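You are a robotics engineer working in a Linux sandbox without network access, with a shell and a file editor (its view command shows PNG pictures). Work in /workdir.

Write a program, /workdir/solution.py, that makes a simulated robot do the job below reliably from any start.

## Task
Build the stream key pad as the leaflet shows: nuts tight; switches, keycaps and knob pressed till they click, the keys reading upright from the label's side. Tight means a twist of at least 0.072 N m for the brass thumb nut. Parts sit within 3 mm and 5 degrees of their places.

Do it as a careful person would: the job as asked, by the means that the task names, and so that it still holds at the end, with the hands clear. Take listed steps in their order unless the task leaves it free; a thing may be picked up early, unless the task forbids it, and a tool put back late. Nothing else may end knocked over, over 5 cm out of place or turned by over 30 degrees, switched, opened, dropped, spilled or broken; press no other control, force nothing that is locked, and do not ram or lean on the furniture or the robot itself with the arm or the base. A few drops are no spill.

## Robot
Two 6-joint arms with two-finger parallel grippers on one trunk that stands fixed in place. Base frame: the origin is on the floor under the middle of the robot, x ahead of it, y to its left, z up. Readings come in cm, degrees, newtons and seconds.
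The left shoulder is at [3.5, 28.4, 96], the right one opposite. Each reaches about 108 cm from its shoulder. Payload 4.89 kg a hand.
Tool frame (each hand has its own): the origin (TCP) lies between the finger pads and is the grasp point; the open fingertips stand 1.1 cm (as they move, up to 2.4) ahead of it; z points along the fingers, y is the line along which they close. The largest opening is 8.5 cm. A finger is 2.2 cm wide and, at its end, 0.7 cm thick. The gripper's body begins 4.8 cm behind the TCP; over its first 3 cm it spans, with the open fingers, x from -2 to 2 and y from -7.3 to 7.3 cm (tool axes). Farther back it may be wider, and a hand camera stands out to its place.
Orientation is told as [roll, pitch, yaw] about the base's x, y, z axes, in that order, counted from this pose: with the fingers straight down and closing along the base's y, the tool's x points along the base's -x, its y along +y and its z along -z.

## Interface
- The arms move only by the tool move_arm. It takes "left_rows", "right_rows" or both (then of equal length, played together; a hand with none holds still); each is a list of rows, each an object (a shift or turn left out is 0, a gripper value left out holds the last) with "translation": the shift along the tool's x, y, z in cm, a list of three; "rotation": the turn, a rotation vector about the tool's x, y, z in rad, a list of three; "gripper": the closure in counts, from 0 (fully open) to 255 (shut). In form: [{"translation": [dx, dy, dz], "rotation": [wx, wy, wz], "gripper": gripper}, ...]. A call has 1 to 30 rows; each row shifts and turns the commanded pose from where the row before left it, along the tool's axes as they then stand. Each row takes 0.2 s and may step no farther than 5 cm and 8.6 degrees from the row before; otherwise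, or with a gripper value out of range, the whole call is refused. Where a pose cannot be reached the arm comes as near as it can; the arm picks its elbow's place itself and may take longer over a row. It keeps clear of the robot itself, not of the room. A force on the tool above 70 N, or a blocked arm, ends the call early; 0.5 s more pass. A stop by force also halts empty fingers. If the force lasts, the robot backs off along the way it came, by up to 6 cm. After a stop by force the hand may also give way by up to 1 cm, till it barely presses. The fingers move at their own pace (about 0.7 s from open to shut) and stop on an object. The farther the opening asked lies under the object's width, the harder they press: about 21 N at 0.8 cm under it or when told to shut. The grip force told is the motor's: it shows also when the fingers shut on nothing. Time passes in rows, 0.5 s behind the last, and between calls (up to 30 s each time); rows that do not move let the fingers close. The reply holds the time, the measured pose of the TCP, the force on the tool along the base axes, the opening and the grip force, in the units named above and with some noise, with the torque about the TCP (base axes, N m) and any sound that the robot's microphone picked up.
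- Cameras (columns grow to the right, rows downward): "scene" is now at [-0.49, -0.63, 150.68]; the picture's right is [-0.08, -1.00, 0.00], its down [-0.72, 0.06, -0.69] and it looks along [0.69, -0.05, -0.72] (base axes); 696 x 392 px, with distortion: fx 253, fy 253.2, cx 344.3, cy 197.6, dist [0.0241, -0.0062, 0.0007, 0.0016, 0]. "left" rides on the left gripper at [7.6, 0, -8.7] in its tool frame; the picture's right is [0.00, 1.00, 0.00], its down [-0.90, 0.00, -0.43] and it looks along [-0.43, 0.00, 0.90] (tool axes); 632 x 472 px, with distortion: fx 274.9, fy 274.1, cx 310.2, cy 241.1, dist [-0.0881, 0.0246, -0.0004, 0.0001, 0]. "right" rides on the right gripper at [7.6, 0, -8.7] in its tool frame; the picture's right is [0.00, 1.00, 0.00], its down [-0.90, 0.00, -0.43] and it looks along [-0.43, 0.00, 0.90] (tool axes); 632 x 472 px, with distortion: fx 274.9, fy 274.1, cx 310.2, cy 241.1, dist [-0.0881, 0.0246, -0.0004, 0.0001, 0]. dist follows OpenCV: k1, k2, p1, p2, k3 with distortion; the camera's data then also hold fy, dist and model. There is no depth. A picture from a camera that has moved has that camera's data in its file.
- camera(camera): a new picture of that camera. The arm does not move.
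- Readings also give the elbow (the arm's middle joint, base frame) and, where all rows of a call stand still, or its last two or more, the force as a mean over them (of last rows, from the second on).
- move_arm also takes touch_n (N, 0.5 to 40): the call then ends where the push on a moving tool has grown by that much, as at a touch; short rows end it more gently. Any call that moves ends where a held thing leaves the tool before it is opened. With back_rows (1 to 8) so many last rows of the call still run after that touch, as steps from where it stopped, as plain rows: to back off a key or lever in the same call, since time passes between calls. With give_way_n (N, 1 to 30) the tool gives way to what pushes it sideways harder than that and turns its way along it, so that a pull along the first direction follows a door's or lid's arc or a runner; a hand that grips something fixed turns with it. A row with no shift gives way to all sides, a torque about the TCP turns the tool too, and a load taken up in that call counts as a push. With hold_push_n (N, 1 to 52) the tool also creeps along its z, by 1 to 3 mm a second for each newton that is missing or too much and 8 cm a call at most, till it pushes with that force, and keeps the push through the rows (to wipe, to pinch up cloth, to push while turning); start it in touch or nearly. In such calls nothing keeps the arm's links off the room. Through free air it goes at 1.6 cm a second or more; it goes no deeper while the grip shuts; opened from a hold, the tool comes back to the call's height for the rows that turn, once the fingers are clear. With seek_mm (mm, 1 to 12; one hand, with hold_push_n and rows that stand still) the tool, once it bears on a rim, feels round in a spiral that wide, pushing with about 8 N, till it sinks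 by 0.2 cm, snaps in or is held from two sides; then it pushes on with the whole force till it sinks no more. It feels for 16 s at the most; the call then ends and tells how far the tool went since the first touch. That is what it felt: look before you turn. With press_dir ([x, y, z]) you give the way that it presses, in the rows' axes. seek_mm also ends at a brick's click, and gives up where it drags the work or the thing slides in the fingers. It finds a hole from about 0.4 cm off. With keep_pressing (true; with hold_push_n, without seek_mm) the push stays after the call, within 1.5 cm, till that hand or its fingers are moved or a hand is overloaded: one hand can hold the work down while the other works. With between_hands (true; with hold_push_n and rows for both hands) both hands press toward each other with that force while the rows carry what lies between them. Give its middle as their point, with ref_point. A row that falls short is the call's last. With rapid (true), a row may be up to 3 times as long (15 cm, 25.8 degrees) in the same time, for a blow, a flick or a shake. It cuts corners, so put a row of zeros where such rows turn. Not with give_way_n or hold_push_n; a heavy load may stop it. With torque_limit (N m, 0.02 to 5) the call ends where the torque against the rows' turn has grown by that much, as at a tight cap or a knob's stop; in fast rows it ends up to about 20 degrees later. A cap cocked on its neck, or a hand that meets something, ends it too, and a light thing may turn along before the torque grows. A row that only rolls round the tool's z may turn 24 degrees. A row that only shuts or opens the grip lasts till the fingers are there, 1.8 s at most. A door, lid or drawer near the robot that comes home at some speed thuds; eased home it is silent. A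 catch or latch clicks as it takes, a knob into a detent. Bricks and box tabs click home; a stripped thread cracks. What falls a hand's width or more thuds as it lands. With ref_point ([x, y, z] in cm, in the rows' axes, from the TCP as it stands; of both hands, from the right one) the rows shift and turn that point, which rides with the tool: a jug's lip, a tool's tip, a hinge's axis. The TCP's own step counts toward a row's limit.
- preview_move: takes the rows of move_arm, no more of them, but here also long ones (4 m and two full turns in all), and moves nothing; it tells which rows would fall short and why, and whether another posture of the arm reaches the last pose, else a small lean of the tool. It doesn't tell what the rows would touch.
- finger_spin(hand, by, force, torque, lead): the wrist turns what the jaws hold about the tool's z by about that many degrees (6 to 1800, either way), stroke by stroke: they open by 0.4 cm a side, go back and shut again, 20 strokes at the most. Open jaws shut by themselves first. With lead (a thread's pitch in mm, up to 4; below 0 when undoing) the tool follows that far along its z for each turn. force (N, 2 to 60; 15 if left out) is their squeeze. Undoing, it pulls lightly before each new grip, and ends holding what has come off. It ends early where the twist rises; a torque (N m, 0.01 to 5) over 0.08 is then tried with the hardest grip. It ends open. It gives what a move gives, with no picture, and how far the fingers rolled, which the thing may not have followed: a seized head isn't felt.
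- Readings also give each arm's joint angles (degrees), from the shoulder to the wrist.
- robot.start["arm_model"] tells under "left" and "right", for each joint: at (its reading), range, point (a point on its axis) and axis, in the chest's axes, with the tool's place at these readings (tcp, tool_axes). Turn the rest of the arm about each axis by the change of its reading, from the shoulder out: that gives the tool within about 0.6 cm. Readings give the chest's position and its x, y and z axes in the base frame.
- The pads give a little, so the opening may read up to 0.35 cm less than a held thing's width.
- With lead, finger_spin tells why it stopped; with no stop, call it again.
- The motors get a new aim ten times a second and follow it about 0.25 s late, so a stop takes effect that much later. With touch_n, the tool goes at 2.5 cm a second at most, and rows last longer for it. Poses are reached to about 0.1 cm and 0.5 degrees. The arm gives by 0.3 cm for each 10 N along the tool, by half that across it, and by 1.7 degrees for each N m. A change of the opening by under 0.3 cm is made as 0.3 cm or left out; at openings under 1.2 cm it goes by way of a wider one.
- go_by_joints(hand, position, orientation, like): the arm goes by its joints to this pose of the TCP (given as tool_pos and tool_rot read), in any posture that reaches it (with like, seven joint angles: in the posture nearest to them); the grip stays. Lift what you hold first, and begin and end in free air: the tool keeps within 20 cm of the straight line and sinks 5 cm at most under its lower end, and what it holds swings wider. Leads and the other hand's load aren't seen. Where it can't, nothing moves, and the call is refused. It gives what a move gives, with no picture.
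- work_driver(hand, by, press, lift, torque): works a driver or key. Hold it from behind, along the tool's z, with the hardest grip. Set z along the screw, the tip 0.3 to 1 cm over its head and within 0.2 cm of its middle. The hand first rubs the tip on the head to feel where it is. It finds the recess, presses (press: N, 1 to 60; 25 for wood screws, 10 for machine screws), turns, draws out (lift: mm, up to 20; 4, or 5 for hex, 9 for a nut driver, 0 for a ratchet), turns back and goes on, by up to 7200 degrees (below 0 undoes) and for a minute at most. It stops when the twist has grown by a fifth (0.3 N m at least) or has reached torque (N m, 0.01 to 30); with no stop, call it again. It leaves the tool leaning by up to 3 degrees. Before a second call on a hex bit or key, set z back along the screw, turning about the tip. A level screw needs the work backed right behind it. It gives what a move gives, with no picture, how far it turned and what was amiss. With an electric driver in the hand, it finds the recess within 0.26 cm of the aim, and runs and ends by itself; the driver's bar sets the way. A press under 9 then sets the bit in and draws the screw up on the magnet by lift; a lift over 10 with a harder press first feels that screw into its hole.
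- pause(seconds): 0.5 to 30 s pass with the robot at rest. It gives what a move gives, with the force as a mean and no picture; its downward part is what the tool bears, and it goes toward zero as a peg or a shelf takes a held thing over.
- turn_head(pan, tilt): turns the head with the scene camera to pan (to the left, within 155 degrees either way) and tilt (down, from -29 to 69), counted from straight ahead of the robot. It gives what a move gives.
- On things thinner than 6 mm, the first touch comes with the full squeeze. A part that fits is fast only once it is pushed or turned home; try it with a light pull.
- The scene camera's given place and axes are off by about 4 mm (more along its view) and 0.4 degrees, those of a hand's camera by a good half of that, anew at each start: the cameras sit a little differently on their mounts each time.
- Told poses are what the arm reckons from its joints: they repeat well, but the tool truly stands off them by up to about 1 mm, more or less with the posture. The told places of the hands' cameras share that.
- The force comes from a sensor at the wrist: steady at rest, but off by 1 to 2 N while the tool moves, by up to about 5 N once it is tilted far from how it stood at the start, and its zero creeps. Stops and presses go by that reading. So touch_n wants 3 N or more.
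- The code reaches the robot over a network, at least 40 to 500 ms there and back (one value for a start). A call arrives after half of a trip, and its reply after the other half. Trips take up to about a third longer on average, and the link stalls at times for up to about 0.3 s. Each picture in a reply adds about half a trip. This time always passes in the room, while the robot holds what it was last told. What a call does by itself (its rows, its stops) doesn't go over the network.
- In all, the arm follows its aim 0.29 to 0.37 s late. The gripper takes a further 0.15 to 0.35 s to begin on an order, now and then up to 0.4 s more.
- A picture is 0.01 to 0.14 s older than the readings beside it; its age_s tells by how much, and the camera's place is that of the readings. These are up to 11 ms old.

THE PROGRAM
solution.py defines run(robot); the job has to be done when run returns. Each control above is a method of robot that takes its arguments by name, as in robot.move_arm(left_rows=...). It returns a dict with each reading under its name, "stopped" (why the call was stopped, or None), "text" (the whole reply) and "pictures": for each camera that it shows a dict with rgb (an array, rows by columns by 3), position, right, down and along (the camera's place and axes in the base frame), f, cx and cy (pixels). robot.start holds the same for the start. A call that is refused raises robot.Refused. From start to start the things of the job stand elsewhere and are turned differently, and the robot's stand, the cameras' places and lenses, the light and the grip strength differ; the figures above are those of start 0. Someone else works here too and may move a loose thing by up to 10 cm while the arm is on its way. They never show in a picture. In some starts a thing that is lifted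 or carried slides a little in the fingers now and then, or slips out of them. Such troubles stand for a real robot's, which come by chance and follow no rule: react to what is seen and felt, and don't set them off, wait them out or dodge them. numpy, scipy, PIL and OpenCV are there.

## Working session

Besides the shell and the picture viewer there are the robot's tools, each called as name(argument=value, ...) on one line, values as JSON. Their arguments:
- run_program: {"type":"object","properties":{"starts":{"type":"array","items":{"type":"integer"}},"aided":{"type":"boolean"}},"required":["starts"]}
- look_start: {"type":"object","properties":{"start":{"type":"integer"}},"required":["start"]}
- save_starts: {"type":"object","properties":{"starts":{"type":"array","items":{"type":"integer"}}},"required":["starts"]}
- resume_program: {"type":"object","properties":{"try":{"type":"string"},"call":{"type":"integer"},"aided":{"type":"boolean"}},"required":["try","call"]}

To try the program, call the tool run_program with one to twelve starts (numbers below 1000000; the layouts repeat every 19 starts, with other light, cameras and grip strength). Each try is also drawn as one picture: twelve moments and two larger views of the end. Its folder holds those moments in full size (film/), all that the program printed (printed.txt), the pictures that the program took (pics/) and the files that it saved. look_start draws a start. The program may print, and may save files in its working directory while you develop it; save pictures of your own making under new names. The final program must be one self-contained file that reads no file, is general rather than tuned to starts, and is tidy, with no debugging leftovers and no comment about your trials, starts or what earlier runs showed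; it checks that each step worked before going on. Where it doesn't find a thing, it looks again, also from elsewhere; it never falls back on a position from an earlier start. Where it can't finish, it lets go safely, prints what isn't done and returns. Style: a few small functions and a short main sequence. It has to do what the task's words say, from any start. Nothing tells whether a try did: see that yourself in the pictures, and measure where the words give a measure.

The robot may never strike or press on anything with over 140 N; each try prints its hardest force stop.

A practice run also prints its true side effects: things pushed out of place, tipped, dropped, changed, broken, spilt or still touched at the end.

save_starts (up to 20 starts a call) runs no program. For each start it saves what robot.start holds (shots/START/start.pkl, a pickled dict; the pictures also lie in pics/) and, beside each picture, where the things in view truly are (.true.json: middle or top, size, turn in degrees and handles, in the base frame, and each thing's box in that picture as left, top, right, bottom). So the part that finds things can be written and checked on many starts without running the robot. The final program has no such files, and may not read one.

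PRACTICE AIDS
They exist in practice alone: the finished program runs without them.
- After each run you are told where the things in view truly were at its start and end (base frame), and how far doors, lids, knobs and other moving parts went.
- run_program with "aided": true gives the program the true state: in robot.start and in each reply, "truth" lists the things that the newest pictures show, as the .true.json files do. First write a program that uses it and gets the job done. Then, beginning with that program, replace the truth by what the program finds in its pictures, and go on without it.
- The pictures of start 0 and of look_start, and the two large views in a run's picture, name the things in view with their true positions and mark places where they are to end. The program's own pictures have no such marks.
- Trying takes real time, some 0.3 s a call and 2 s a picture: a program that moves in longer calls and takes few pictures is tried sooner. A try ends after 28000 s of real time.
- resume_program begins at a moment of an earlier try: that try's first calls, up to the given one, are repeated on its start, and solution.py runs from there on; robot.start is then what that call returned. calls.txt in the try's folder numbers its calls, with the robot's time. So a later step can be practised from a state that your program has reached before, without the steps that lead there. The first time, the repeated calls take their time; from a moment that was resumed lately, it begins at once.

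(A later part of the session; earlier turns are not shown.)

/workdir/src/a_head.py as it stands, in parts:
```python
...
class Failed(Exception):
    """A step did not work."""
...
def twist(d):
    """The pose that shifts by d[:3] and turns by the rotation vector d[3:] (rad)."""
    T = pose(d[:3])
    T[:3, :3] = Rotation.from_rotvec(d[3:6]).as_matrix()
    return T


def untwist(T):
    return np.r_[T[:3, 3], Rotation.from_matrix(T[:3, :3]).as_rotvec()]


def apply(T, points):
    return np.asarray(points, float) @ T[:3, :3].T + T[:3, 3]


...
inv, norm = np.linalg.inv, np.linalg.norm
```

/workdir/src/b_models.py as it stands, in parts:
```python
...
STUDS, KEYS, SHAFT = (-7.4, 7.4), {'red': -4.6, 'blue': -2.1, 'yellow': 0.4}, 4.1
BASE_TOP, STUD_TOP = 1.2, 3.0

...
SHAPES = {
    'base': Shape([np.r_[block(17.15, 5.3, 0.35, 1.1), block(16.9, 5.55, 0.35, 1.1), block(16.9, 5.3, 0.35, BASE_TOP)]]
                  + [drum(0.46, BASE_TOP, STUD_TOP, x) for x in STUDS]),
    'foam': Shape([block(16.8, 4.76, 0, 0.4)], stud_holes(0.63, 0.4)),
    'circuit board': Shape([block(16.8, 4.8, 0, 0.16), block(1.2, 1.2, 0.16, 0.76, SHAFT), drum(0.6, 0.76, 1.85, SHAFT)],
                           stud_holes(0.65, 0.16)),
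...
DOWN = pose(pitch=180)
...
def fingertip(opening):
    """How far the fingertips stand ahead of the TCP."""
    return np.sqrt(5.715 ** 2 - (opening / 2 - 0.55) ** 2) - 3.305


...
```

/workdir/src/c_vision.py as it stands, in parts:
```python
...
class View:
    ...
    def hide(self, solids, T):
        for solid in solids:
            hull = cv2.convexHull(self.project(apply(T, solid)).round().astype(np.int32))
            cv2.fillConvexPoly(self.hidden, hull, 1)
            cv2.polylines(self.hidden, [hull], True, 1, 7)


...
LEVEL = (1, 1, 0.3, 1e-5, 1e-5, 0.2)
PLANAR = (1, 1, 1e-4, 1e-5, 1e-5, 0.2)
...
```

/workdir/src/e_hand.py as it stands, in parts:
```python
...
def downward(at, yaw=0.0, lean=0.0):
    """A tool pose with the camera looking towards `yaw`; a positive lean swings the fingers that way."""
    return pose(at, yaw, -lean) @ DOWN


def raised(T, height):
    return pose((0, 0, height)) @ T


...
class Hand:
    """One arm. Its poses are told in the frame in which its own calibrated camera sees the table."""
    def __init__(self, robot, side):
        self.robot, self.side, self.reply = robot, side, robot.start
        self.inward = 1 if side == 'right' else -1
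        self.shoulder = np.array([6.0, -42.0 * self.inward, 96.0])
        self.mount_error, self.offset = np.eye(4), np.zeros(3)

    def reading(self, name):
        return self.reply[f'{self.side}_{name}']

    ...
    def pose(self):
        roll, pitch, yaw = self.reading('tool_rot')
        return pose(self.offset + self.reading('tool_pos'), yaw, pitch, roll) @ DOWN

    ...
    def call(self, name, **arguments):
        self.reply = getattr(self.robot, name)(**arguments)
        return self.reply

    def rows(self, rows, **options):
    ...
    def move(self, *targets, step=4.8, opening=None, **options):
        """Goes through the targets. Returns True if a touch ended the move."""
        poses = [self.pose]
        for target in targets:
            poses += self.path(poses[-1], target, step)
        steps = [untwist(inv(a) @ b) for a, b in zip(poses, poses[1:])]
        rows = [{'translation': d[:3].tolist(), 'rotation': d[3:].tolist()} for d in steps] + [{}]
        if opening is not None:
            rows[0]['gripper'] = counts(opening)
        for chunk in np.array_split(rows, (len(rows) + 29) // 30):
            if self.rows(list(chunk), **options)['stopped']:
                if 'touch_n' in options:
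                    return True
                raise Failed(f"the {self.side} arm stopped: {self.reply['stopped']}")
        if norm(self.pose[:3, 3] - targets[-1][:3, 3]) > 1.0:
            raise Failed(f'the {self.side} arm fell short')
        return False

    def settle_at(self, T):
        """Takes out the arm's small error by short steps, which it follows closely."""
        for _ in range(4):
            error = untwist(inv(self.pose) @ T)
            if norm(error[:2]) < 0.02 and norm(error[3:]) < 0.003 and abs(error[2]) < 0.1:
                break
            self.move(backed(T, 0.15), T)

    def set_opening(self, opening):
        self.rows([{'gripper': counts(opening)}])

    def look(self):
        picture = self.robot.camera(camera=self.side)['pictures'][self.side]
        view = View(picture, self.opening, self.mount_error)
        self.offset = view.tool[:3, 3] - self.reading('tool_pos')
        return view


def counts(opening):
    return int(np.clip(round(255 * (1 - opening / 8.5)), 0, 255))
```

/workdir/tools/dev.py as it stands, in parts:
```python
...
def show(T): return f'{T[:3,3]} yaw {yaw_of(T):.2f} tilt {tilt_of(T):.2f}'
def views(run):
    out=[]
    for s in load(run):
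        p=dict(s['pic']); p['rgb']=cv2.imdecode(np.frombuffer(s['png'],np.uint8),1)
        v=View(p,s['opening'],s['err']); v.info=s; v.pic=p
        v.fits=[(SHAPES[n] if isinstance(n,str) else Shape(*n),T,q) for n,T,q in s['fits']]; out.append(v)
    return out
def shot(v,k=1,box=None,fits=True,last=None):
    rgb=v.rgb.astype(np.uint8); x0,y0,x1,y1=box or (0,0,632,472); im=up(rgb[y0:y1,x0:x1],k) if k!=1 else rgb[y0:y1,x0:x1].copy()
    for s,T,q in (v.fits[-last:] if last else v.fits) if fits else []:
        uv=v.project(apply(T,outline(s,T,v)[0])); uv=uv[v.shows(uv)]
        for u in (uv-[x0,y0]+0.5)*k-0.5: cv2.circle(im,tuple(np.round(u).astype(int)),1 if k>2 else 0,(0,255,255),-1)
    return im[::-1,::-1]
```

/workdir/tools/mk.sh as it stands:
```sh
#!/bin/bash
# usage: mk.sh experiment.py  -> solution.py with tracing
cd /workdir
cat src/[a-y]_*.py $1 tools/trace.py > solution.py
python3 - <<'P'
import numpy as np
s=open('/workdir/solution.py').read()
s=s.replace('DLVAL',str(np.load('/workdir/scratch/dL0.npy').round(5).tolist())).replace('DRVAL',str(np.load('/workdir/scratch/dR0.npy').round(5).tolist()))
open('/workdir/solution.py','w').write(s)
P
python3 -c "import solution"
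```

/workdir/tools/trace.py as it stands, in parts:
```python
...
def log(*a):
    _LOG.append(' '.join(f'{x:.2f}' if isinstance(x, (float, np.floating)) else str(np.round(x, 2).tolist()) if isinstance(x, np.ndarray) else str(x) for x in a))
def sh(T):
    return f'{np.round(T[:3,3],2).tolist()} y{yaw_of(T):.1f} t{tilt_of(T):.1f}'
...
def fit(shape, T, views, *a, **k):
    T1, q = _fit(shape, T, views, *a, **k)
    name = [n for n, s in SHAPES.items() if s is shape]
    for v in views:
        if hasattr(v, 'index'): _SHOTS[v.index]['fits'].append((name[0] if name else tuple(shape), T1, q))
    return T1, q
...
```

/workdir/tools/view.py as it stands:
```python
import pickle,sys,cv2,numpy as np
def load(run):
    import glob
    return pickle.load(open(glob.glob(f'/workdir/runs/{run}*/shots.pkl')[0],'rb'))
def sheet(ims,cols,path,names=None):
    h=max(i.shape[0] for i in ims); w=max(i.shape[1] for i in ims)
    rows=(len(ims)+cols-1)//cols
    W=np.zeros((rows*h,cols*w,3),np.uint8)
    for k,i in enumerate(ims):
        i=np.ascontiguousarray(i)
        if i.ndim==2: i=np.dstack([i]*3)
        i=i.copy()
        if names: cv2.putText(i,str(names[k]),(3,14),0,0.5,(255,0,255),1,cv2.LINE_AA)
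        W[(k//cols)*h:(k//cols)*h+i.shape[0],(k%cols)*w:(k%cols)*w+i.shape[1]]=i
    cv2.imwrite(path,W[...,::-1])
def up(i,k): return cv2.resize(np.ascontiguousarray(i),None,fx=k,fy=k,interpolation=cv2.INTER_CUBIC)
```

```bash
cd /workdir && cat > scratch/ex5.py <<'E'

DL, DR = DLVAL, DRVAL
K = np.array([1, 1, 1, 57.3, 57.3, 57.3])
def run(robot):
    L, R = Hand(robot, 'left'), Hand(robot, 'right')
    L.mount_error, R.mount_error = twist(np.array(DL)), twist(np.array(DR))
    C = R.pose
    def go(name, *ds):
        nonlocal C
        rows = []
        for d in ds:
            d = np.array(d, float) / K; C = C @ twist(d)
            rows.append({'translation': d[:3].tolist(), 'rotation': d[3:].tolist()})
        R.rows(rows + [{}]); log(name, untwist(inv(C) @ R.pose) * K)
    go('snap', (0, 0, -.4, 0, 0, 2), (0, 0, .4, 0, 0, -2))
    go('snap', (0, 0, -.4, 0, 0, 2), (0, 0, .4, 0, 0, -2))
    go('corr', (.04, 0, 0, .2, 0, 0))
    go('zsnap', (0, 0, -.4, 0, 0, 0), (0, 0, .4, 0, 0, 0))
    go('snap', (0, 0, -.4, 0, 0, 2), (0, 0, .4, 0, 0, -2))
    go('corr+snap', (0, .04, -.4, 0, .2, 2), (0, 0, .4, 0, 0, -2))
    go('corr+snap1', (0.03, -.04, -.25, 0, -.2, 1.2), (0, 0, .25, 0, 0, -1.2))
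    go('long', *[(-4, 1, 0, 0, 0, 3)] * 4)
    go('long', *[(-2, 2, 0, 0, 0, 0.1)] * 3)
    go('slow', *[(0, 0, .13, 0, 0, 0)] * 5)
    go('slow', *[(0, 0, .3, 0, 0, 0)] * 3)
    go('snap', (0, 0, -.4, 0, 0, 2), (0, 0, .4, 0, 0, -2))
    B = pose((79.55, -3.5, 72.7), -16.9)
    N = pose((83.4, -11.8, 72.7))
    vs = []
    for yaw in (60, 0):
        R.move(downward(N[:3, 3] + [0, 0, 6], yaw), opening=3.4); vs.append(R.look())
    N, q = fit(SHAPES['nut'], N, vs, (1, 1, .3, 1e-5, 1e-5, 1e-5)); log('nut', sh(N), q)
    P, q = fit(SHAPES['plate'], B @ pose((0, 0, 1.95)), vs, LEVEL); log('plate', sh(P), q)
    G = N @ downward((0, 0, fingertip(1.8) + 0.25))
    R.move(G, step=1.5)
    R.set_opening(1.0)
    H = inv(R.pose) @ N
    R.move(raised(G, 5), step=2)
    S = P @ pose((STUDS[1], 0, 0.5))
    G = S @ inv(H)
    R.move(raised(G, 4)); v = R.look()
    N, q = fit(SHAPES['nut'], v.tool @ H, [v], (.5, .5, .5, .02, .02, 1e-5)); log('held', untwist(inv(H) @ inv(v.tool) @ N) * K, q)
    H = inv(v.tool) @ N
    v.hide(SHAPES['nut'].solids, N)
    P, q = fit(SHAPES['plate'], P, [v], PLANAR); log('plate', sh(P), q)
    S = P @ pose((STUDS[1], 0, 0.5)); G = S @ inv(H)
    R.move(raised(G, 1.2), step=1); R.look()
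    log('over', untwist(inv(S) @ R.pose @ H) * K)
    R.move(raised(G, -0.2), step=0.25, touch_n=3)
    log('down', untwist(inv(S) @ R.pose @ H) * K); R.look()
    R.call('finger_spin', hand='right', by=360, lead=0.8, torque=0.08)
    log('spun', untwist(inv(S) @ R.pose @ H) * K); v = R.look()
    N, q = fit(SHAPES['nut'], S @ pose((0, 0, 0.3)), [v], (.1, .1, .5, .02, .02, 1e-5)); log('nut', untwist(inv(S) @ N) * K, q)
    R.call('finger_spin', hand='right', by=1800, lead=0.8, torque=0.08)
    log('spun', untwist(inv(S) @ R.pose @ H) * K); v = R.look()
    N, q = fit(SHAPES['nut'], S @ pose((0, 0, 0.1)), [v], (.1, .1, .5, .02, .02, 1e-5)); log('nut', untwist(inv(S) @ N) * K, q)
    R.move(raised(R.pose, 4)); v = R.look()
    P, q = fit(SHAPES['plate'], P, [v], PLANAR); log('plate', sh(P), q)
E
tools/mk.sh scratch/ex5.py
```

```text
(no output)
```

resume_program(try="005_start0", call=75)

```text
start 0: the program ran to its end; ended at 252 s after 31 calls; force stops 0; side effects: none; picture: runs/006_start0/film.png
truly, at the start (base frame, cm): stream pad base middle [79.5, -3.5, 74.2], turned -17.0 degrees; pink foam sheet middle [84.2, 20.1, 73.7], turned -90.0 degrees; green circuit board middle [76.2, 20.0, 74.4], turned -90.0 degrees; silver switch plate middle [68.2, 20.0, 73.7], turned -90.0 degrees; brass thumb nut middle [83.4, -11.8, 73.3], turned -76.0 degrees; brass thumb nut middle [99.4, -25.8, 72.6], turned -15.0 degrees; red pad switch middle [73.2, -16.2, 73.5], turned 133.0 degrees; red pad keycap middle [64.9, 4.1, 73.2], turned 56.0 degrees; blue pad switch middle [68.1, -35.2, 72.8], turned 147.0 degrees; blue pad keycap middle [67.5, -25.0, 73.2], turned 54.0 degrees; yellow pad switch middle [62.6, -9.5, 73.5], turned 128.0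 degrees; yellow pad keycap middle [69.1, -11.5, 73.2], turned 38.0 degrees; black volume knob middle [81.2, -23.7, 73.5], turned -9.0 degrees; key pad kit board middle [74.8, -0.5, 72.7], turned -90.0 degrees
truly, at the end (base frame, cm): stream pad base middle [79.5, -3.5, 74.2], turned -17.0 degrees; pink foam sheet middle [79.5, -3.5, 74.3], turned -17.0 degrees; green circuit board middle [79.5, -3.5, 75.4], turned -17.0 degrees; silver switch plate middle [79.5, -3.5, 74.9], turned -17.0 degrees; brass thumb nut middle [86.5, -5.6, 75.9], turned -27.0 degrees; brass thumb nut middle [99.4, -25.8, 72.6], turned -15.0 degrees; red pad switch middle [73.2, -16.2, 73.5], turned 133.0 degrees; red pad keycap middle [64.9, 4.1, 73.2], turned 56.0 degrees; blue pad keycap middle [67.5, -25.0, 73.2], turned 54.0 degrees; yellow pad switch middle [62.6, -9.5, 73.5], turned 128.0 degrees; yellow pad keycap middle [69.1, -11.5, 73.2], turned 38.0 degrees; black volume knob middle [81.2, -23.7, 73.5], turned -9.0 degrees; key pad kit board middle [74.8, -0.5, 72.7], turned -90.0 degrees; leaflet middle [110.4, 4.2, 85.3], turned -101.0 degrees; folded purple t-shirt middle [96.4, -47.6, 73.0], turned -91.0 degrees; folded purple t-shirt middle [97.0, -48.2, 75.1], turned -89.0 degrees
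```

```bash
cd /workdir && cat runs/006_start0/log.txt | cut -c1-420
```

```text
  #1 120.9 r  [55.0,-34.99,94.96] [0.0,0.0,0.1] F[0.3,0.3,-0.1] Tz-0.01 w8.52 0.1 
snap [0.0, 0.01, 0.01, -0.0, 0.0, -0.1]
  #2 122.4 r  [54.98,-34.99,94.96] [0.0,0.0,-0.2] F[0.3,0.3,-0.4] Tz-0.01 w8.52 0.1 
snap [0.02, 0.01, 0.01, 0.0, 0.0, 0.2]
  #3 123.8 r  [54.98,-34.99,94.96] [0.0,0.0,-0.2] F[0.3,0.5,-0.3] Tz-0.01 w8.52 0.1 
corr [-0.02, 0.01, 0.01, -0.2, 0.0, 0.2]
  #4 125.3 r  [54.96,-34.99,94.96] [0.0,0.0,-0.2] F[-0.1,0.9,-0.3] Tz0.0 w8.52 0.0 
zsnap [0.0, 0.01, 0.01, -0.2, 0.0, 0.2]
  #5 126.8 r  [54.95,-34.98,95.0] [0.0,0.0,-0.1] F[-0.2,-0.1,-0.2] Tz0.0 w8.52 0.0 
snap [0.01, 0.02, -0.03, -0.2, 0.0, 0.1]
  #6 128.3 r  [54.95,-34.97,95.03] [0.0,0.0,0.1] F[-0.5,0.4,0.4] Tz-0.02 w8.52 0.1 
corr+snap [0.01, -0.01, -0.06, -0.2, -0.2, -0.1]
  #7 129.8 r  [54.94,-34.97,95.04] [0.0,0.0,0.1] F[-0.3,0.3,0.1] Tz-0.01 w8.52 0.1 
corr+snap1 [-0.01, 0.03, -0.07, -0.2, -0.0, -0.1]
  #8 131.8 r  [71.14,-32.3,94.97] [-0.4,0.1,-12.0] F[0.0,0.2,-1.0] Tz-0.02 w8.52 0.2 
long [0.02, -0.03, -0.01, 0.21, 0.14, 0.0]
  #9 133.5 r  [78.26,-27.66,94.96] [-0.4,0.0,-12.0] F[-0.1,0.1,-0.1] Tz-0.01 w8.52 0.1 
long [0.03, -0.0, -0.02, 0.21, 0.04, -0.3]
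  #10 135.6 r  [78.27,-27.65,94.29] [-0.3,0.0,-12.1] F[-0.1,-0.5,0.1] Tz0.0 w8.52 0.1 
slow [0.02, 0.01, 0.0, 0.11, 0.04, -0.2]
  #11 137.4 r  [78.27,-27.64,93.42] [-0.3,0.0,-12.1] F[-0.9,0.5,-0.1] Tz0.0 w8.52 0.1 
slow [0.03, 0.02, -0.03, 0.11, 0.04, -0.2]
  #12 138.9 r  [78.26,-27.65,93.41] [-0.4,0.0,-12.6] F[0.0,0.7,0.4] Tz0.0 w8.52 0.0 
snap [0.03, 0.01, -0.02, 0.21, 0.04, 0.3]
  #13 142.0 r  [83.38,-11.72,78.73] [0.2,0.0,60.2] F[-0.4,-0.1,-0.6] Tz-0.02 w3.4 0.1 
  #14 shot 0
  #15 145.2 r  [83.47,-11.86,78.71] [0.0,-0.5,0.1] F[0.2,-0.2,-0.2] Tz-0.01 w3.4 0.1 
  #16 shot 1
nut [83.33, -11.77, 72.75] y-0.0 t0.0 0.88
plate [79.47, -3.42, 74.68] y-16.8 t0.0 0.91
  #17 147.4 r  [83.44,-11.87,75.29] [0.1,0.0,0.1] F[0.1,0.1,0.2] Tz0.0 w3.4 0.0 
  #18 149.1 r  [83.44,-11.87,75.29] [0.1,0.0,0.1] F[0.2,-0.1,0.2] Tz0.01 w1.84 15.9 
  #19 150.8 r  [83.43,-11.8,80.31] [0.1,0.4,0.1] F[-0.3,0.1,-1.0] Tz-0.03 w1.84 15.5 
  #20 152.5 r  [86.6,-5.75,81.71] [0.0,-0.1,-16.7] F[0.4,-0.1,-0.6] Tz-0.01 w1.84 15.9 
  #21 shot 2
held [-0.05, -0.03, 0.12, -0.0, -0.07, -0.0] 1.00
plate [79.47, -3.44, 74.68] y-16.9 t0.0 0.86
  #22 154.7 r  [86.74,-5.65,78.85] [0.0,-0.1,-16.6] F[-0.5,0.5,0.1] Tz0.01 w1.84 15.6 
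  #23 shot 3
over [0.0, 0.05, 1.28, -0.1, -0.17, 0.17]
  #24 156.9 r {'touch_n': 3} [86.74,-5.7,78.18] [0.0,0.0,-17.1] F[0.5,-0.2,-0.1] Tz0.0 w1.88 16.2 stopped in row 5 (right hand): the force on the tool changed by as much as was asked; the commanded pose now lies on the row's line,as far along as the tool got
down [0.01, 0.01, 0.61, -0.1, -0.07, -0.33]
  #25 shot 4
  #26 185.9 r finger_spin{'by': 360,'lead': 0.8,'torque': 0.08} [86.5,-5.67,78.09] [0.5,0.1,-17.1] F[0.0,0.1,-0.4] Tz-0.01 w2.88 0.0 fingers rolled: 360.0 / strokes: 4
spun [-0.2, -0.01, 0.49, 0.4, 0.03, -0.33]
  #27 shot 5
nut [-0.13, -0.0, 0.46, 0.11, -0.51, 0.0] 0.89
  #28 249.8 r finger_spin{'by': 1800,'lead': 0.8,'torque': 0.08} [86.51,-5.67,77.98] [-0.6,0.2,-137.8] F[0.4,-0.2,-0.1] Tz-0.01 w2.96 0.1 fingers rolled: 1020.0 / strokes: 7
spun [-0.07, 0.07, 0.41, -0.28, 0.82, -121.03]
  #29 shot 6
nut [-0.04, 0.12, 0.32, -0.38, 0.01, -0.0] 0.98
  #30 251.6 r  [86.47,-5.65,81.94] [-0.6,0.2,-137.8] F[0.0,-0.6,-0.7] Tz-0.01 w2.96 0.1 
  #31 shot 7
plate [79.43, -3.56, 74.68] y-16.9 t0.0 0.55
real 270
```

```bash
cd /workdir && cat > scratch/v.py <<'E'
exec(open('/workdir/tools/dev.py').read())
run=sys.argv[1]; idx=[int(a) for a in sys.argv[2].split(',')]; k=int(sys.argv[3]); box=tuple(int(a) for a in sys.argv[4].split(',')) if len(sys.argv)>4 else None
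cols=int(sys.argv[5]) if len(sys.argv)>5 else 3
vs=views(run)
sheet([shot(vs[i],k,box,fits=len(sys.argv)<7) for i in idx],cols,'/workdir/scratch/a.png',idx)
E
python3 scratch/v.py 006 2,3,4,5,6,7 3 240,230,380,370 3 nofit
```

```text
(no output)
```

View /workdir/scratch/a.png

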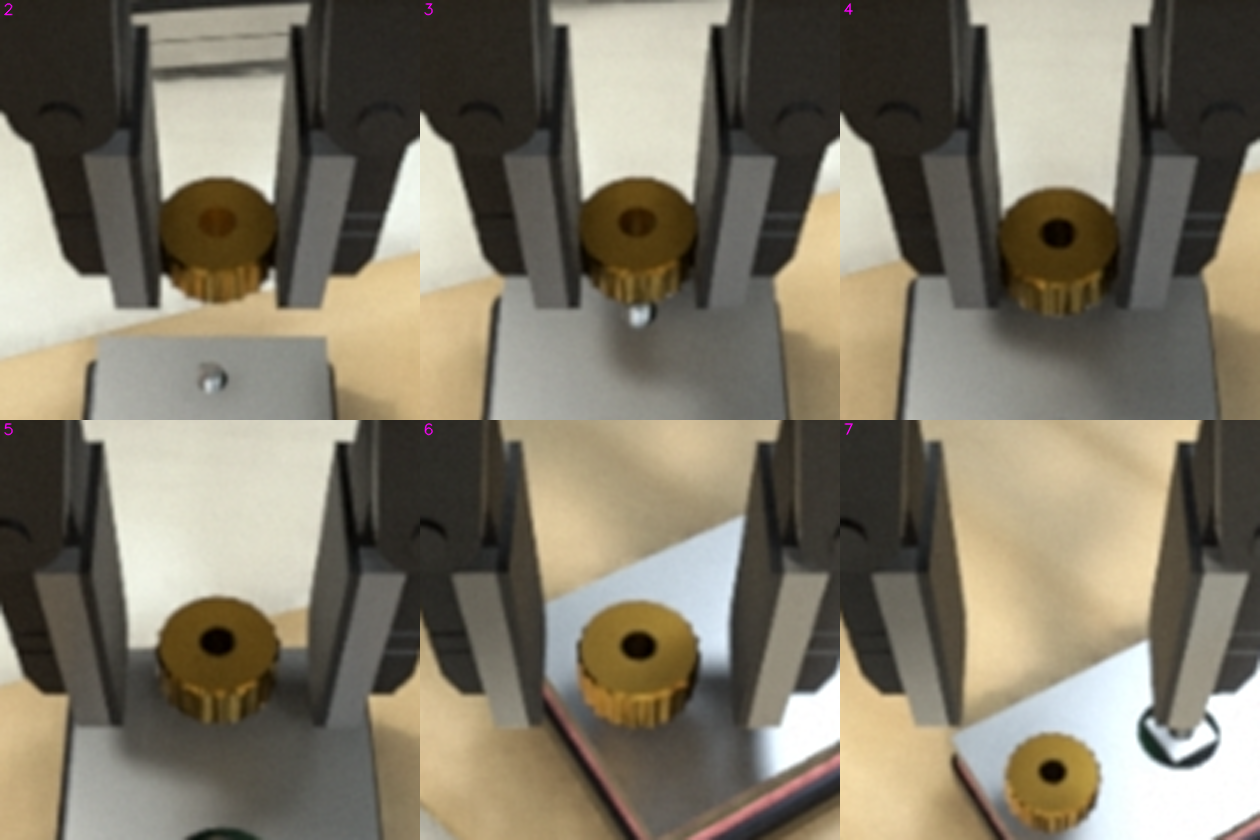

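```bash
cd /workdir && tail -6 runs/006_start0/calls.txt; cat > scratch/t7.py <<'E'
exec(open('/workdir/tools/dev.py').read())
vs=views('006'); K=np.array([1,1,1,57.3,57.3,57.3])
P=pose((79.47,-3.44,74.68),-16.9)
N0=pose((83.33,-11.77,72.7))
for z in (72.65,72.7,72.75):
  for v in vs[:2]:
    N,q=fit(SHAPES['nut'],pose((83.33,-11.77,z)),[v],(1,1,1e-4,1e-5,1e-5,1e-5)); print(z,show(N),q)
for v in vs[:2]:
    N,q=fit(SHAPES['nut'],N0,[v],(1,1,1,1e-5,1e-5,1e-5)); print('free z',show(N),q)
for i,v in enumerate(vs):
    if i>=2:
        H=pose((0,0,2.65))@DOWN
        for sl in ((.5,.5,1e-4,1e-5,1e-5,1e-5),(.5,.5,.5,1e-5,1e-5,1e-5)):
            N,q=fit(SHAPES['nut'],v.tool@H if i<7 else P@pose((7.4,0,.7)),[v],sl); print(i,'nut in tool',(inv(v.tool)@N)[:3,3],'in plate',(inv(P)@N)[:3,3],round(q,2))
        v.hide(SHAPES['nut'].solids,N)
    Q,q=fit(SHAPES['plate'],P,[v],PLANAR); print(i,'plate',show(Q),round(q,2), 'stud',apply(Q,(7.4,0,0)))
E
python3 scratch/t7.py; python3 scratch/v.py 006 2,3,4,7 2 160,150,480,400 2
```

```text
101 185.9 s finger_spin
102 186.2 s camera
103 249.8 s finger_spin
104 250.1 s camera
105 251.6 s move_arm
106 251.9 s camera
72.65 [ 83.353 -11.738  72.65 ] yaw 0.00 tilt 0.00 0.819017
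72.65 [ 83.393 -11.762  72.65 ] yaw 0.00 tilt 0.00 0.8867925
72.7 [ 83.342 -11.76   72.7  ] yaw 0.00 tilt 0.00 0.8525357
72.7 [ 83.366 -11.761  72.7  ] yaw 0.00 tilt 0.00 0.9056604
72.75 [ 83.326 -11.783  72.75 ] yaw -0.00 tilt 0.00 0.8351491
72.75 [ 83.341 -11.763  72.75 ] yaw 0.00 tilt 0.00 0.96137094
free z [ 83.269 -11.878  72.961] yaw -0.00 tilt 0.00 0.8058281
free z [ 83.281 -11.762  72.855] yaw 0.00 tilt 0.00 0.9241372
0 plate [79.454 -3.439 74.68 ] yaw -16.69 tilt 0.00 0.95 stud [86.542 -5.564 74.68 ]
1 plate [79.469 -3.413 74.68 ] yaw -16.82 tilt 0.00 0.89 stud [86.552 -5.554 74.68 ]
2 nut in tool [-0.036  0.009  2.65 ] in plate [ 7.46  -0.081  4.449] 1.0
2 nut in tool [0.08  0.007 2.489] in plate [ 7.343 -0.084  4.61 ] 1.0
2 plate [79.473 -3.44  74.68 ] yaw -16.87 tilt 0.00 0.86 stud [86.555 -5.587 74.68 ]
3 nut in tool [-0.054  0.026  2.65 ] in plate [7.538 0.079 1.619] 0.8
3 nut in tool [0.16  0.001 2.393] in plate [7.324 0.053 1.875] 0.82
3 plate [79.46  -3.404 74.68 ] yaw -16.77 tilt 0.00 0.86 stud [86.545 -5.539 74.68 ]
4 nut in tool [0.148 0.014 2.65 ] in plate [7.382 0.026 0.915] 0.69
4 nut in tool [0.246 0.016 2.529] in plate [7.285 0.029 1.035] 0.72
4 plate [79.485 -3.443 74.68 ] yaw -17.06 tilt 0.00 0.91 stud [86.56  -5.614 74.68 ]
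5 nut in tool [-0.052  0.006  2.65 ] in plate [7.346 0.01  0.857] 0.81
5 nut in tool [0.091 0.006 2.465] in plate [7.203 0.01  1.042] 0.9
5 plate [79.47  -3.452 74.68 ] yaw -17.12 tilt 0.00 0.85 stud [86.542 -5.63  74.68 ]
6 nut in tool [0.028 0.004 2.65 ] in plate [7.308 0.057 0.693] 0.82
6 nut in tool [0.162 0.007 2.471] in plate [7.381 0.17  0.873] 0.98
6 plate [79.508 -3.605 74.68 ] yaw -16.91 tilt 0.00 0.71 stud [86.588 -5.758 74.68 ]
7 nut in tool [0.049 0.085 6.615] in plate [7.301 0.035 0.7  ] 0.94
7 nut in tool [0.12  0.088 6.478] in plate [7.341 0.093 0.838] 0.98
7 plate [79.427 -3.556 74.68 ] yaw -16.96 tilt 0.00 0.57 stud [86.505 -5.714 74.68 ]
```

View /workdir/scratch/a.png

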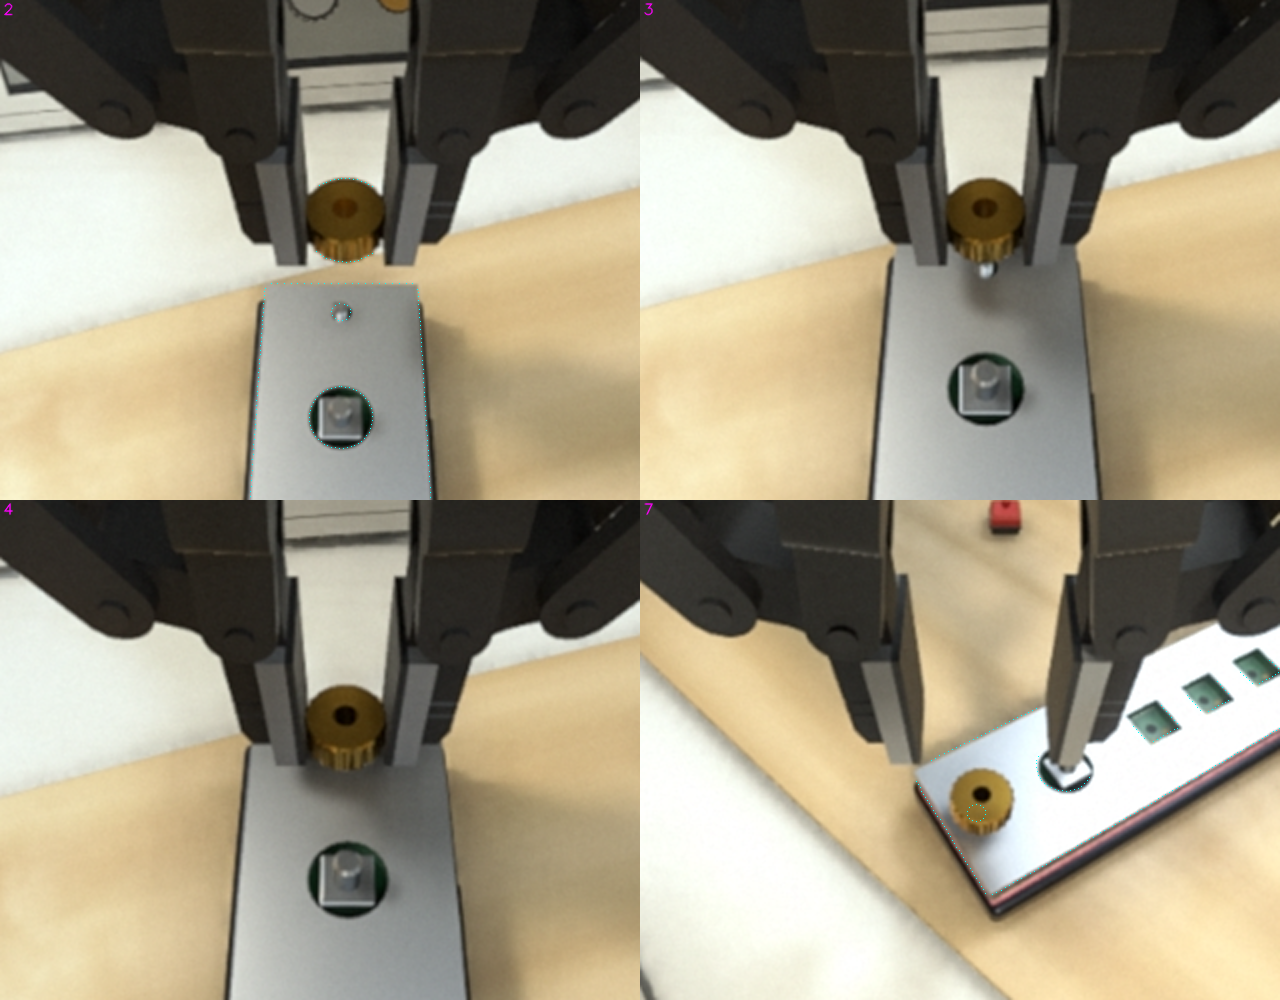

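```bash
cd /workdir && python3 - <<'P'
s=open('src/e_hand.py').read()
s=s.replace("""        self.mount_error, self.offset = np.eye(4), np.zeros(3)
""","""        self.mount_error, self.offset = np.eye(4), np.zeros(3)
        self.lag = np.eye(4)  # from the measured pose to the commanded one
""")
s=s.replace("""        self.reply = getattr(self.robot, name)(**arguments)
        return self.reply
""","""        self.reply, self.lag = getattr(self.robot, name)(**arguments), np.eye(4)
        return self.reply
""")
s=s.replace("poses = [self.pose]\n","poses = [self.pose @ self.lag]\n")
s=s.replace("""            raise Failed(f'the {self.side} arm fell short')
        return False
""","""            raise Failed(f'the {self.side} arm fell short')
        self.lag = twist(0.6 * untwist(inv(self.pose) @ targets[-1]))
        return False
""")
a=s.index("    def settle_at"); b=s.index("    def set_opening")
s=s[:a]+s[b:]
s=s.replace("""        self.rows([{'gripper': counts(opening)}])
""","""        lag = self.lag
        self.rows([{'gripper': counts(opening)}])
        self.lag = lag
""")
open('src/e_hand.py','w').write(s)
s=open('src/b_models.py').read()
s=s.replace("BASE_TOP, STUD_TOP = 1.2, 3.0","BASE_TOP, STUD_TOP = 1.4, 3.0")
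open('src/b_models.py','w').write(s)
P
cat > scratch/ex6.py <<'E'

DL, DR = DLVAL, DRVAL
K = np.array([1, 1, 1, 57.3, 57.3, 57.3])
def run(robot):
    L, R = Hand(robot, 'left'), Hand(robot, 'right')
    L.mount_error, R.mount_error = twist(np.array(DL)), twist(np.array(DR))
    P = pose((79.47, -3.5, 74.68), -16.9)
    for k in range(2):
        r = R.call('finger_spin', hand='right', by=1800, lead=0.7, torque=0.085)
        print(r['text'][-300:], {a: b for a, b in r.items() if not a.startswith(('left', 'right', 'text', 'chest'))})
        R.look()
        if 'twist' in r['text'] or r['stopped']: break
    R.move(raised(R.pose, 5))
    R.move(P @ downward((0, 0, 9))); v = R.look()
    P, q = fit(SHAPES['plate'], P, [v], PLANAR); log('plate', sh(P), q)
    for kind, T, tip, w, x, z in (('switch', pose((73.2, -16.2, 72.7), 43), 0.6, 1.5, KEYS['red'], 0), ('keycap', pose((64.9, 4.1, 72.7), 56), 0.15, 1.7, KEYS['red'], 1.15), ('knob', pose((81.2, -23.7, 72.7)), 0.3, 2.15, SHAFT, 0.6)):
        vs = []
        for yaw in (-70, 0):
            R.move(raised(T, 6) @ downward((0, 0, 0), yaw), opening=3.6); vs.append(R.look())
        T, q = fit(SHAPES[kind], T, vs, (1, 1, .05, 1e-5, 1e-5, .2 if kind != 'knob' else 1e-5)); log(kind, sh(T), q)
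        G = T @ downward((0, 0, fingertip(w) + tip))
        R.move(G, step=1.5)
        R.set_opening(w - 0.8)
        H = inv(R.pose) @ T
        R.move(raised(G, 5), step=2)
        S = P @ pose((x, 0, z))
        R.move(raised(S @ inv(H), 4.5)); v = R.look()
        N, q = fit(SHAPES[kind], v.tool @ H, [v], (.5, .5, .001, .02, .02, 1e-5 if kind == 'knob' else .05)); log('held', untwist(inv(H) @ inv(v.tool) @ N) * K, q)
        H = inv(v.tool) @ N
        v.hide(SHAPES[kind].solids, N)
        P, q = fit(SHAPES['plate'], P, [v], PLANAR); log('plate', sh(P), q)
        S = P @ pose((x, 0, z)); G = S @ inv(H)
        R.move(raised(G, 1.5), step=1); R.look()
        log('over', untwist(inv(S) @ R.pose @ H) * K)
        R.move(raised(G, -0.5), step=0.25, touch_n=3)
        log('down', untwist(inv(S) @ R.pose @ H) * K); R.look()
        for f in (6, 12, 20, 30):
            r = R.rows([{}] * 5, hold_push_n=f)
            log('pushed', untwist(inv(S) @ R.pose @ H) * K)
            if 'click' in r['text']: break
        R.look()
        R.set_opening(3.2)
        R.move(raised(R.pose, 3.5), step=2); v = R.look()
        N, q = fit(SHAPES[kind], S, [v], (.01, .01, .5, .001, .001, 1e-5 if kind == 'knob' else .05)); log('sits', untwist(inv(S) @ N) * K, q)
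        R.move(raised(R.pose, 3.5), step=2)
E
tools/mk.sh scratch/ex6.py
```

```text
(no output)
```

resume_program(try="006_start0", call=103)

```text
start 0: the program ran to its end; ended at 355 s after 25 calls; force stops 0; side effects: none; picture: runs/007_start0/film.png
truly, at the start (base frame, cm): stream pad base middle [79.5, -3.5, 74.2], turned -17.0 degrees; pink foam sheet middle [84.2, 20.1, 73.7], turned -90.0 degrees; green circuit board middle [76.2, 20.0, 74.4], turned -90.0 degrees; silver switch plate middle [68.2, 20.0, 73.7], turned -90.0 degrees; brass thumb nut middle [83.4, -11.8, 73.3], turned -76.0 degrees; brass thumb nut middle [99.4, -25.8, 72.6], turned -15.0 degrees; red pad switch middle [73.2, -16.2, 73.5], turned 133.0 degrees; red pad keycap middle [64.9, 4.1, 73.2], turned 56.0 degrees; blue pad switch middle [68.1, -35.2, 72.8], turned 147.0 degrees; blue pad keycap middle [67.5, -25.0, 73.2], turned 54.0 degrees; yellow pad switch middle [62.6, -9.5, 73.5], turned 128.0 degrees; yellow pad keycap middle [69.1, -11.5, 73.2], turned 38.0 degrees; black volume knob middle [81.2, -23.7, 73.5], turned -9.0 degrees; key pad kit board middle [74.8, -0.5, 72.7], turned -90.0 degrees
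truly, at the end (base frame, cm): stream pad base middle [79.5, -3.4, 74.2], turned -17.0 degrees; pink foam sheet middle [79.5, -3.4, 74.3], turned -17.0 degrees; green circuit board middle [79.5, -3.4, 75.4], turned -17.0 degrees; silver switch plate middle [79.6, -3.4, 74.9], turned -17.0 degrees; brass thumb nut middle [86.6, -5.5, 75.7], turned -123.0 degrees; brass thumb nut middle [99.4, -25.8, 72.6], turned -15.0 degrees; red pad switch middle [75.2, -2.1, 75.4], turned 73.0 degrees; red pad keycap middle [64.9, 4.1, 73.2], turned 56.0 degrees; yellow pad switch middle [62.6, -9.5, 73.5], turned 128.0 degrees; yellow pad keycap middle [69.2, -11.5, 73.2], turned 38.0 degrees; black volume knob middle [81.2, -23.6, 73.5], turned -9.0 degrees; key pad kit board middle [74.8, -0.5, 72.7], turned -90.0 degrees; leaflet middle [110.4, 4.2, 85.3], turned -101.0 degrees
15.5, 68.5, 0.0, 35.5, 103.4, 89.6, 2.3]
right_elbow: [43.92, -30.69, 111.59]
chest position: [-0.0, -0.0, 95.99]
chest axes: [[1.0, 0.0, 0.0], [0.0, 1.0, 0.0], [0.0, 0.0, 1.0]]
head pan, tilt: [-4.5, 46.0]
fingers rolled: 795.0
strokes: 7
stopped: the twist at the wrist rose to the torque asked for {'stopped': 'the twist at the wrist rose to the torque asked for', 'clock': 318.6, 'head pan, tilt': [-4.5, 46.0], 'fingers rolled': 795.0, 'strokes': 7, 'pictures': {}}
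Traceback (most recent call last):
  File "solution.py", line 508, in run
    try: _run(_Robot(robot))
         ~~~~^^^^^^^^^^^^^^^
  File "solution.py", line 455, in run
    R.move(raised(R.pose, 3.5), step=2); v = R.look()
    ~~~~~~^^^^^^^^^^^^^^^^^^^^^^^^^^^^^
  File "solution.py", line 395, in move
    raise Failed(f'the {self.side} arm fell short')
<run_path>.Failed: the right arm fell short
```

```bash
cd /workdir && cat runs/007_start0/log.txt | cut -c1-380 | head -48;  tail -28 runs/007_start0/calls.txt | head -3; python3 scratch/v.py 007 0,4,5,6,7 3 240,230,380,370 3
```

```text
  #1 318.6 r finger_spin{'by': 1800,'lead': 0.7,'torque': 0.085} [86.52,-5.58,77.77] [0.4,0.6,13.2] F[0.2,-0.3,0.1] Tz-0.02 w2.88 0.1 fingers rolled: 795.0 / strokes: 7 / stopped: the twist at the wrist rose to the torque asked for
  #2 shot 0
  #3 320.7 r  [86.54,-5.56,82.79] [0.4,0.6,13.2] F[0.1,-0.7,-0.3] Tz-0.02 w2.88 0.0 
  #4 322.6 r  [79.52,-3.57,83.61] [-0.1,-0.1,-16.9] F[0.4,-0.4,0.1] Tz-0.03 w2.88 0.1 
  #5 shot 1
plate [79.42, -3.38, 74.68] y-16.8 t0.0 0.80
  #6 324.9 r  [73.3,-16.3,78.68] [0.2,-0.1,-26.7] F[0.3,-0.4,-0.1] Tz-0.02 w3.6 0.0 
  #7 shot 2
  #8 328.6 r  [73.31,-16.29,78.7] [0.0,-0.1,43.0] F[0.0,0.0,-0.3] Tz-0.02 w3.6 0.0 
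  #9 shot 3
switch [73.05, -16.11, 72.7] y43.4 t0.0 0.81
  #10 330.8 r  [73.11,-16.18,75.64] [0.0,0.0,43.4] F[-0.1,-0.1,0.0] Tz-0.01 w3.56 0.0 
  #11 332.9 r  [73.11,-16.18,75.66] [0.0,0.0,43.4] F[0.1,0.1,-0.1] Tz-0.01 w1.48 16.6 
  #12 334.7 r  [73.15,-16.18,80.65] [0.0,0.0,43.4] F[-0.2,-0.6,-0.5] Tz-0.02 w1.48 16.2 
  #13 337.4 r  [75.15,-2.06,82.14] [0.1,0.1,-17.0] F[0.4,-0.7,-0.1] Tz-0.02 w1.48 16.5 
  #14 shot 4
held [0.03, -0.0, 0.0, 0.05, 0.04, -0.55] 0.86
plate [79.47, -3.43, 74.68] y-16.9 t0.0 0.49
  #15 339.6 r  [75.11,-2.09,79.17] [0.1,0.1,-16.5] F[-0.3,-0.1,0.6] Tz0.01 w1.48 16.3 
  #16 shot 5
over [-0.01, 0.05, 1.55, 0.15, 0.14, -0.16]
  #17 342.4 r {'touch_n': 3} [75.14,-2.1,78.01] [0.1,0.2,-16.5] F[0.1,-0.5,-0.2] Tz-0.01 w1.48 16.8 stopped in row 7 (right hand): the force on the tool changed by as much as was asked; the commanded pose now lies on the row's line,as far along as the tool got
down [0.02, 0.05, 0.39, 0.15, 0.24, -0.16]
  #18 shot 6
  #19 344.8 r {'hold_push_n': 6} [75.15,-2.1,77.72] [0.0,0.1,-16.5] F[-1.4,-0.8,6.3] Tz0.0 w1.48 16.1 
pushed [0.02, 0.03, 0.11, 0.05, 0.14, -0.16]
  #20 346.8 r {'hold_push_n': 12} [75.16,-2.09,77.71] [0.1,0.1,-16.5] F[-3.6,-1.4,12.4] Tz-0.01 w1.48 16.4 
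pushed [0.03, 0.05, 0.1, 0.15, 0.14, -0.16]
  #21 348.7 r {'hold_push_n': 20} [75.1,-2.08,77.63] [0.0,0.0,-16.5] F[-6.4,-3.2,20.4] Tz-0.01 w1.48 16.3 heard: snap
pushed [-0.03, 0.03, 0.02, 0.05, 0.04, -0.16]
  #22 350.6 r {'hold_push_n': 30} [75.15,-2.1,77.58] [0.0,0.0,-16.5] F[-8.8,-4.6,29.5] Tz-0.04 w1.48 16.4 
pushed [0.02, 0.03, -0.03, 0.05, 0.04, -0.16]
  #23 shot 7
  #24 353.7 r  [75.16,-2.1,77.58] [0.1,0.1,-16.5] F[-0.2,-0.5,0.8] Tz0.0 w3.2 0.1 
  #25 355.2 r  [75.12,-2.09,79.57] [0.1,0.1,-16.5] F[0.1,0.3,-0.1] Tz-0.02 w3.2 0.0 
Traceback (most recent call last):
  File "solution.py", line 508, in run
    try: _run(_Robot(robot))
         ~~~~^^^^^^^^^^^^^^^
  File "solution.py", line 455, in run
    R.move(raised(R.pose, 3.5), step=2); v = R.look()
    ~~~~~~^^^^^^^^^^^^^^^^^^^^^^^^^^^^^
  File "solution.py", line 395, in move
    raise Failed(f'the {self.side} arm fell short')
<run_path>.Failed: the right arm fell short

real 370
101 185.9 s finger_spin
102 186.2 s camera
103 249.8 s finger_spin
```

View /workdir/scratch/a.png

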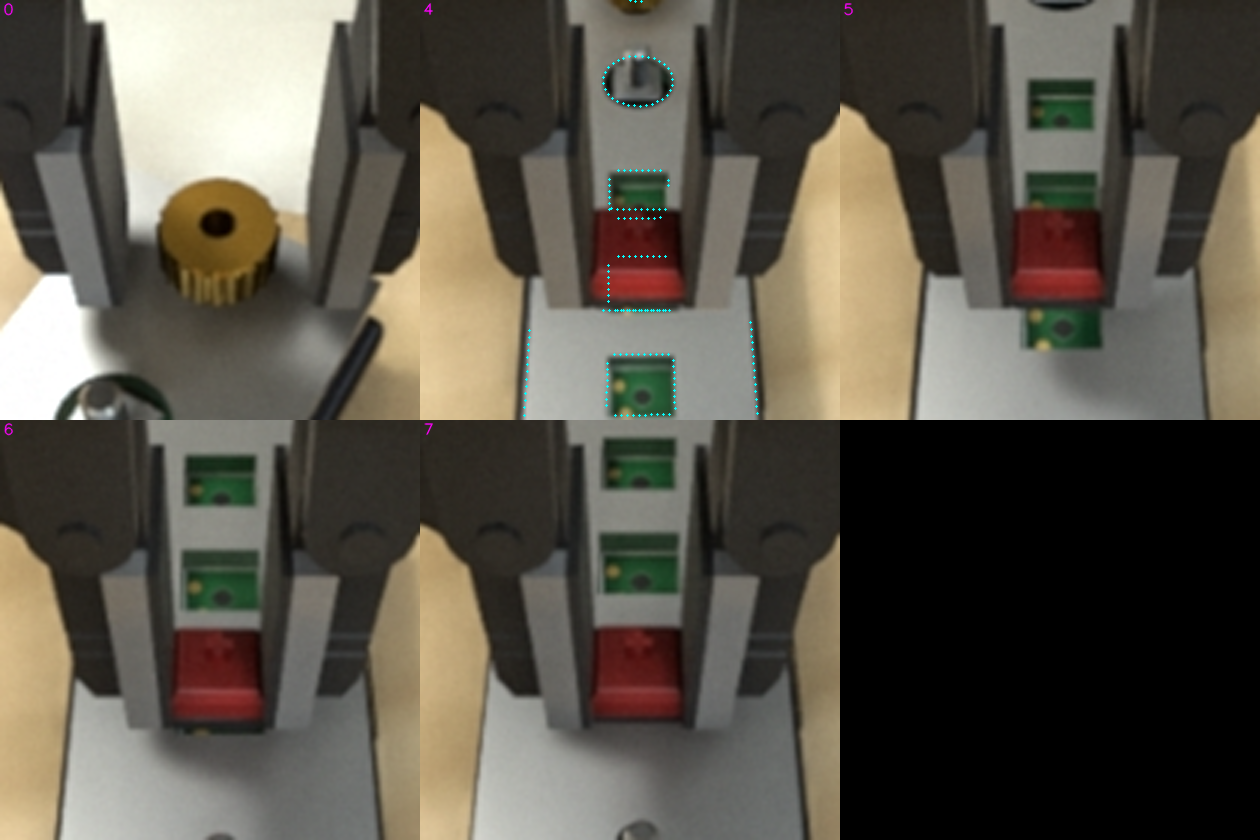

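```bash
cd /workdir && tail -3 runs/007_start0/calls.txt; cat > scratch/ex7.py <<'E'

DL, DR = DLVAL, DRVAL
K = np.array([1, 1, 1, 57.3, 57.3, 57.3])
def run(robot):
    L, R = Hand(robot, 'left'), Hand(robot, 'right')
    L.mount_error, R.mount_error = twist(np.array(DL)), twist(np.array(DR))
    P = pose((79.47, -3.43, 74.68), -16.9)
    R.rows([{}] * 3)
    R.move(P @ downward((0, 0, 9))); v = R.look()
    P, q = fit(SHAPES['plate'], P, [v], PLANAR); log('plate', sh(P), q)
    for kind, T, tip, w, x, z in (('keycap', pose((64.9, 4.1, 72.7), 56), 0.15, 1.7, KEYS['red'], 1.15), ('knob', pose((81.2, -23.7, 72.7)), 0.3, 2.15, SHAFT, 0.6)):
        vs = []
        for yaw in (-70, 0):
            R.move(raised(T, 7) @ downward((0, 0, 0), yaw), opening=3.6); vs.append(R.look())
        T, q = fit(SHAPES[kind], T, vs, (1, 1, .005, 1e-5, 1e-5, .2 if kind != 'knob' else 1e-5)); log(kind, sh(T), q)
        G = T @ downward((0, 0, fingertip(w) + tip))
        R.move(G, step=1.5)
        R.set_opening(w - 0.8)
        H = inv(R.pose) @ T
        R.move(raised(G, 5), step=2)
        S = P @ pose((x, 0, z))
        R.move(raised(S @ inv(H), 4.5)); v = R.look()
        N, q = fit(SHAPES[kind], v.tool @ H, [v], (.5, .5, .001, .02, .02, 1e-5 if kind == 'knob' else .05)); log('held', untwist(inv(H) @ inv(v.tool) @ N) * K, q)
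        H = inv(v.tool) @ N
        v.hide(SHAPES[kind].solids, N)
        P, q = fit(SHAPES['plate'], P, [v], PLANAR); log('plate', sh(P), q)
        S = P @ pose((x, 0, z)); G = S @ inv(H)
        R.move(raised(G, 1.7), step=1); R.look()
        log('over', untwist(inv(S) @ R.pose @ H) * K)
        R.move(raised(G, -0.7), step=0.25, touch_n=3)
        log('down', untwist(inv(S) @ R.pose @ H) * K); R.look()
        for f in (4, 8, 12, 16, 20, 25, 30):
            r = R.rows([{}] * 4, hold_push_n=f)
            log('pushed', untwist(inv(S) @ R.pose @ H) * K)
            if 'heard' in r['text']: break
        R.look()
        R.rows([{}] * 3)
        R.set_opening(3.2)
        R.rows([{'translation': [0, 0, -2]}] * 2 + [{}]); R.rows([{}] * 3); v = R.look()
        N, q = fit(SHAPES[kind], S, [v], (.01, .01, .5, .001, .001, 1e-5 if kind == 'knob' else .05)); log('sits', untwist(inv(S) @ N) * K, q)
        R.move(raised(R.pose, 3.5), step=2)
    G = P @ downward((7.4, 0, 0.5 + 2.4 + 0.25), -60)
    R.move(raised(G, 4), opening=2.9); v = R.look()
    P, q = fit(SHAPES['plate'], P, [v], PLANAR); log('plate', sh(P), q)
    G = P @ downward((7.4, 0, 0.5 + 2.4 + 0.25), -60)
    R.move(G, step=1)
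    for tq in (0.1, 0.13):
        R.call('finger_spin', hand='right', by=60, lead=0.7, torque=tq); v = R.look()
        P, q = fit(SHAPES['plate'], P, [v], PLANAR); log('plate', sh(P), q)
    R.call('pause', seconds=0.5)
    R.set_opening(0)
    for k in range(10):
        R.rows([{'rotation': [0, 0, 0.04]}, {}, {}]); log(R.reading('wrist_torque'))
    v = R.look()
    P, q = fit(SHAPES['plate'], P, [v], PLANAR); log('plate', sh(P), q)
    R.set_opening(3)
    R.move(raised(R.pose, 4))
E
tools/mk.sh scratch/ex7.py
```

```text
126 351.0 s camera
127 353.7 s move_arm
128 355.2 s move_arm
```

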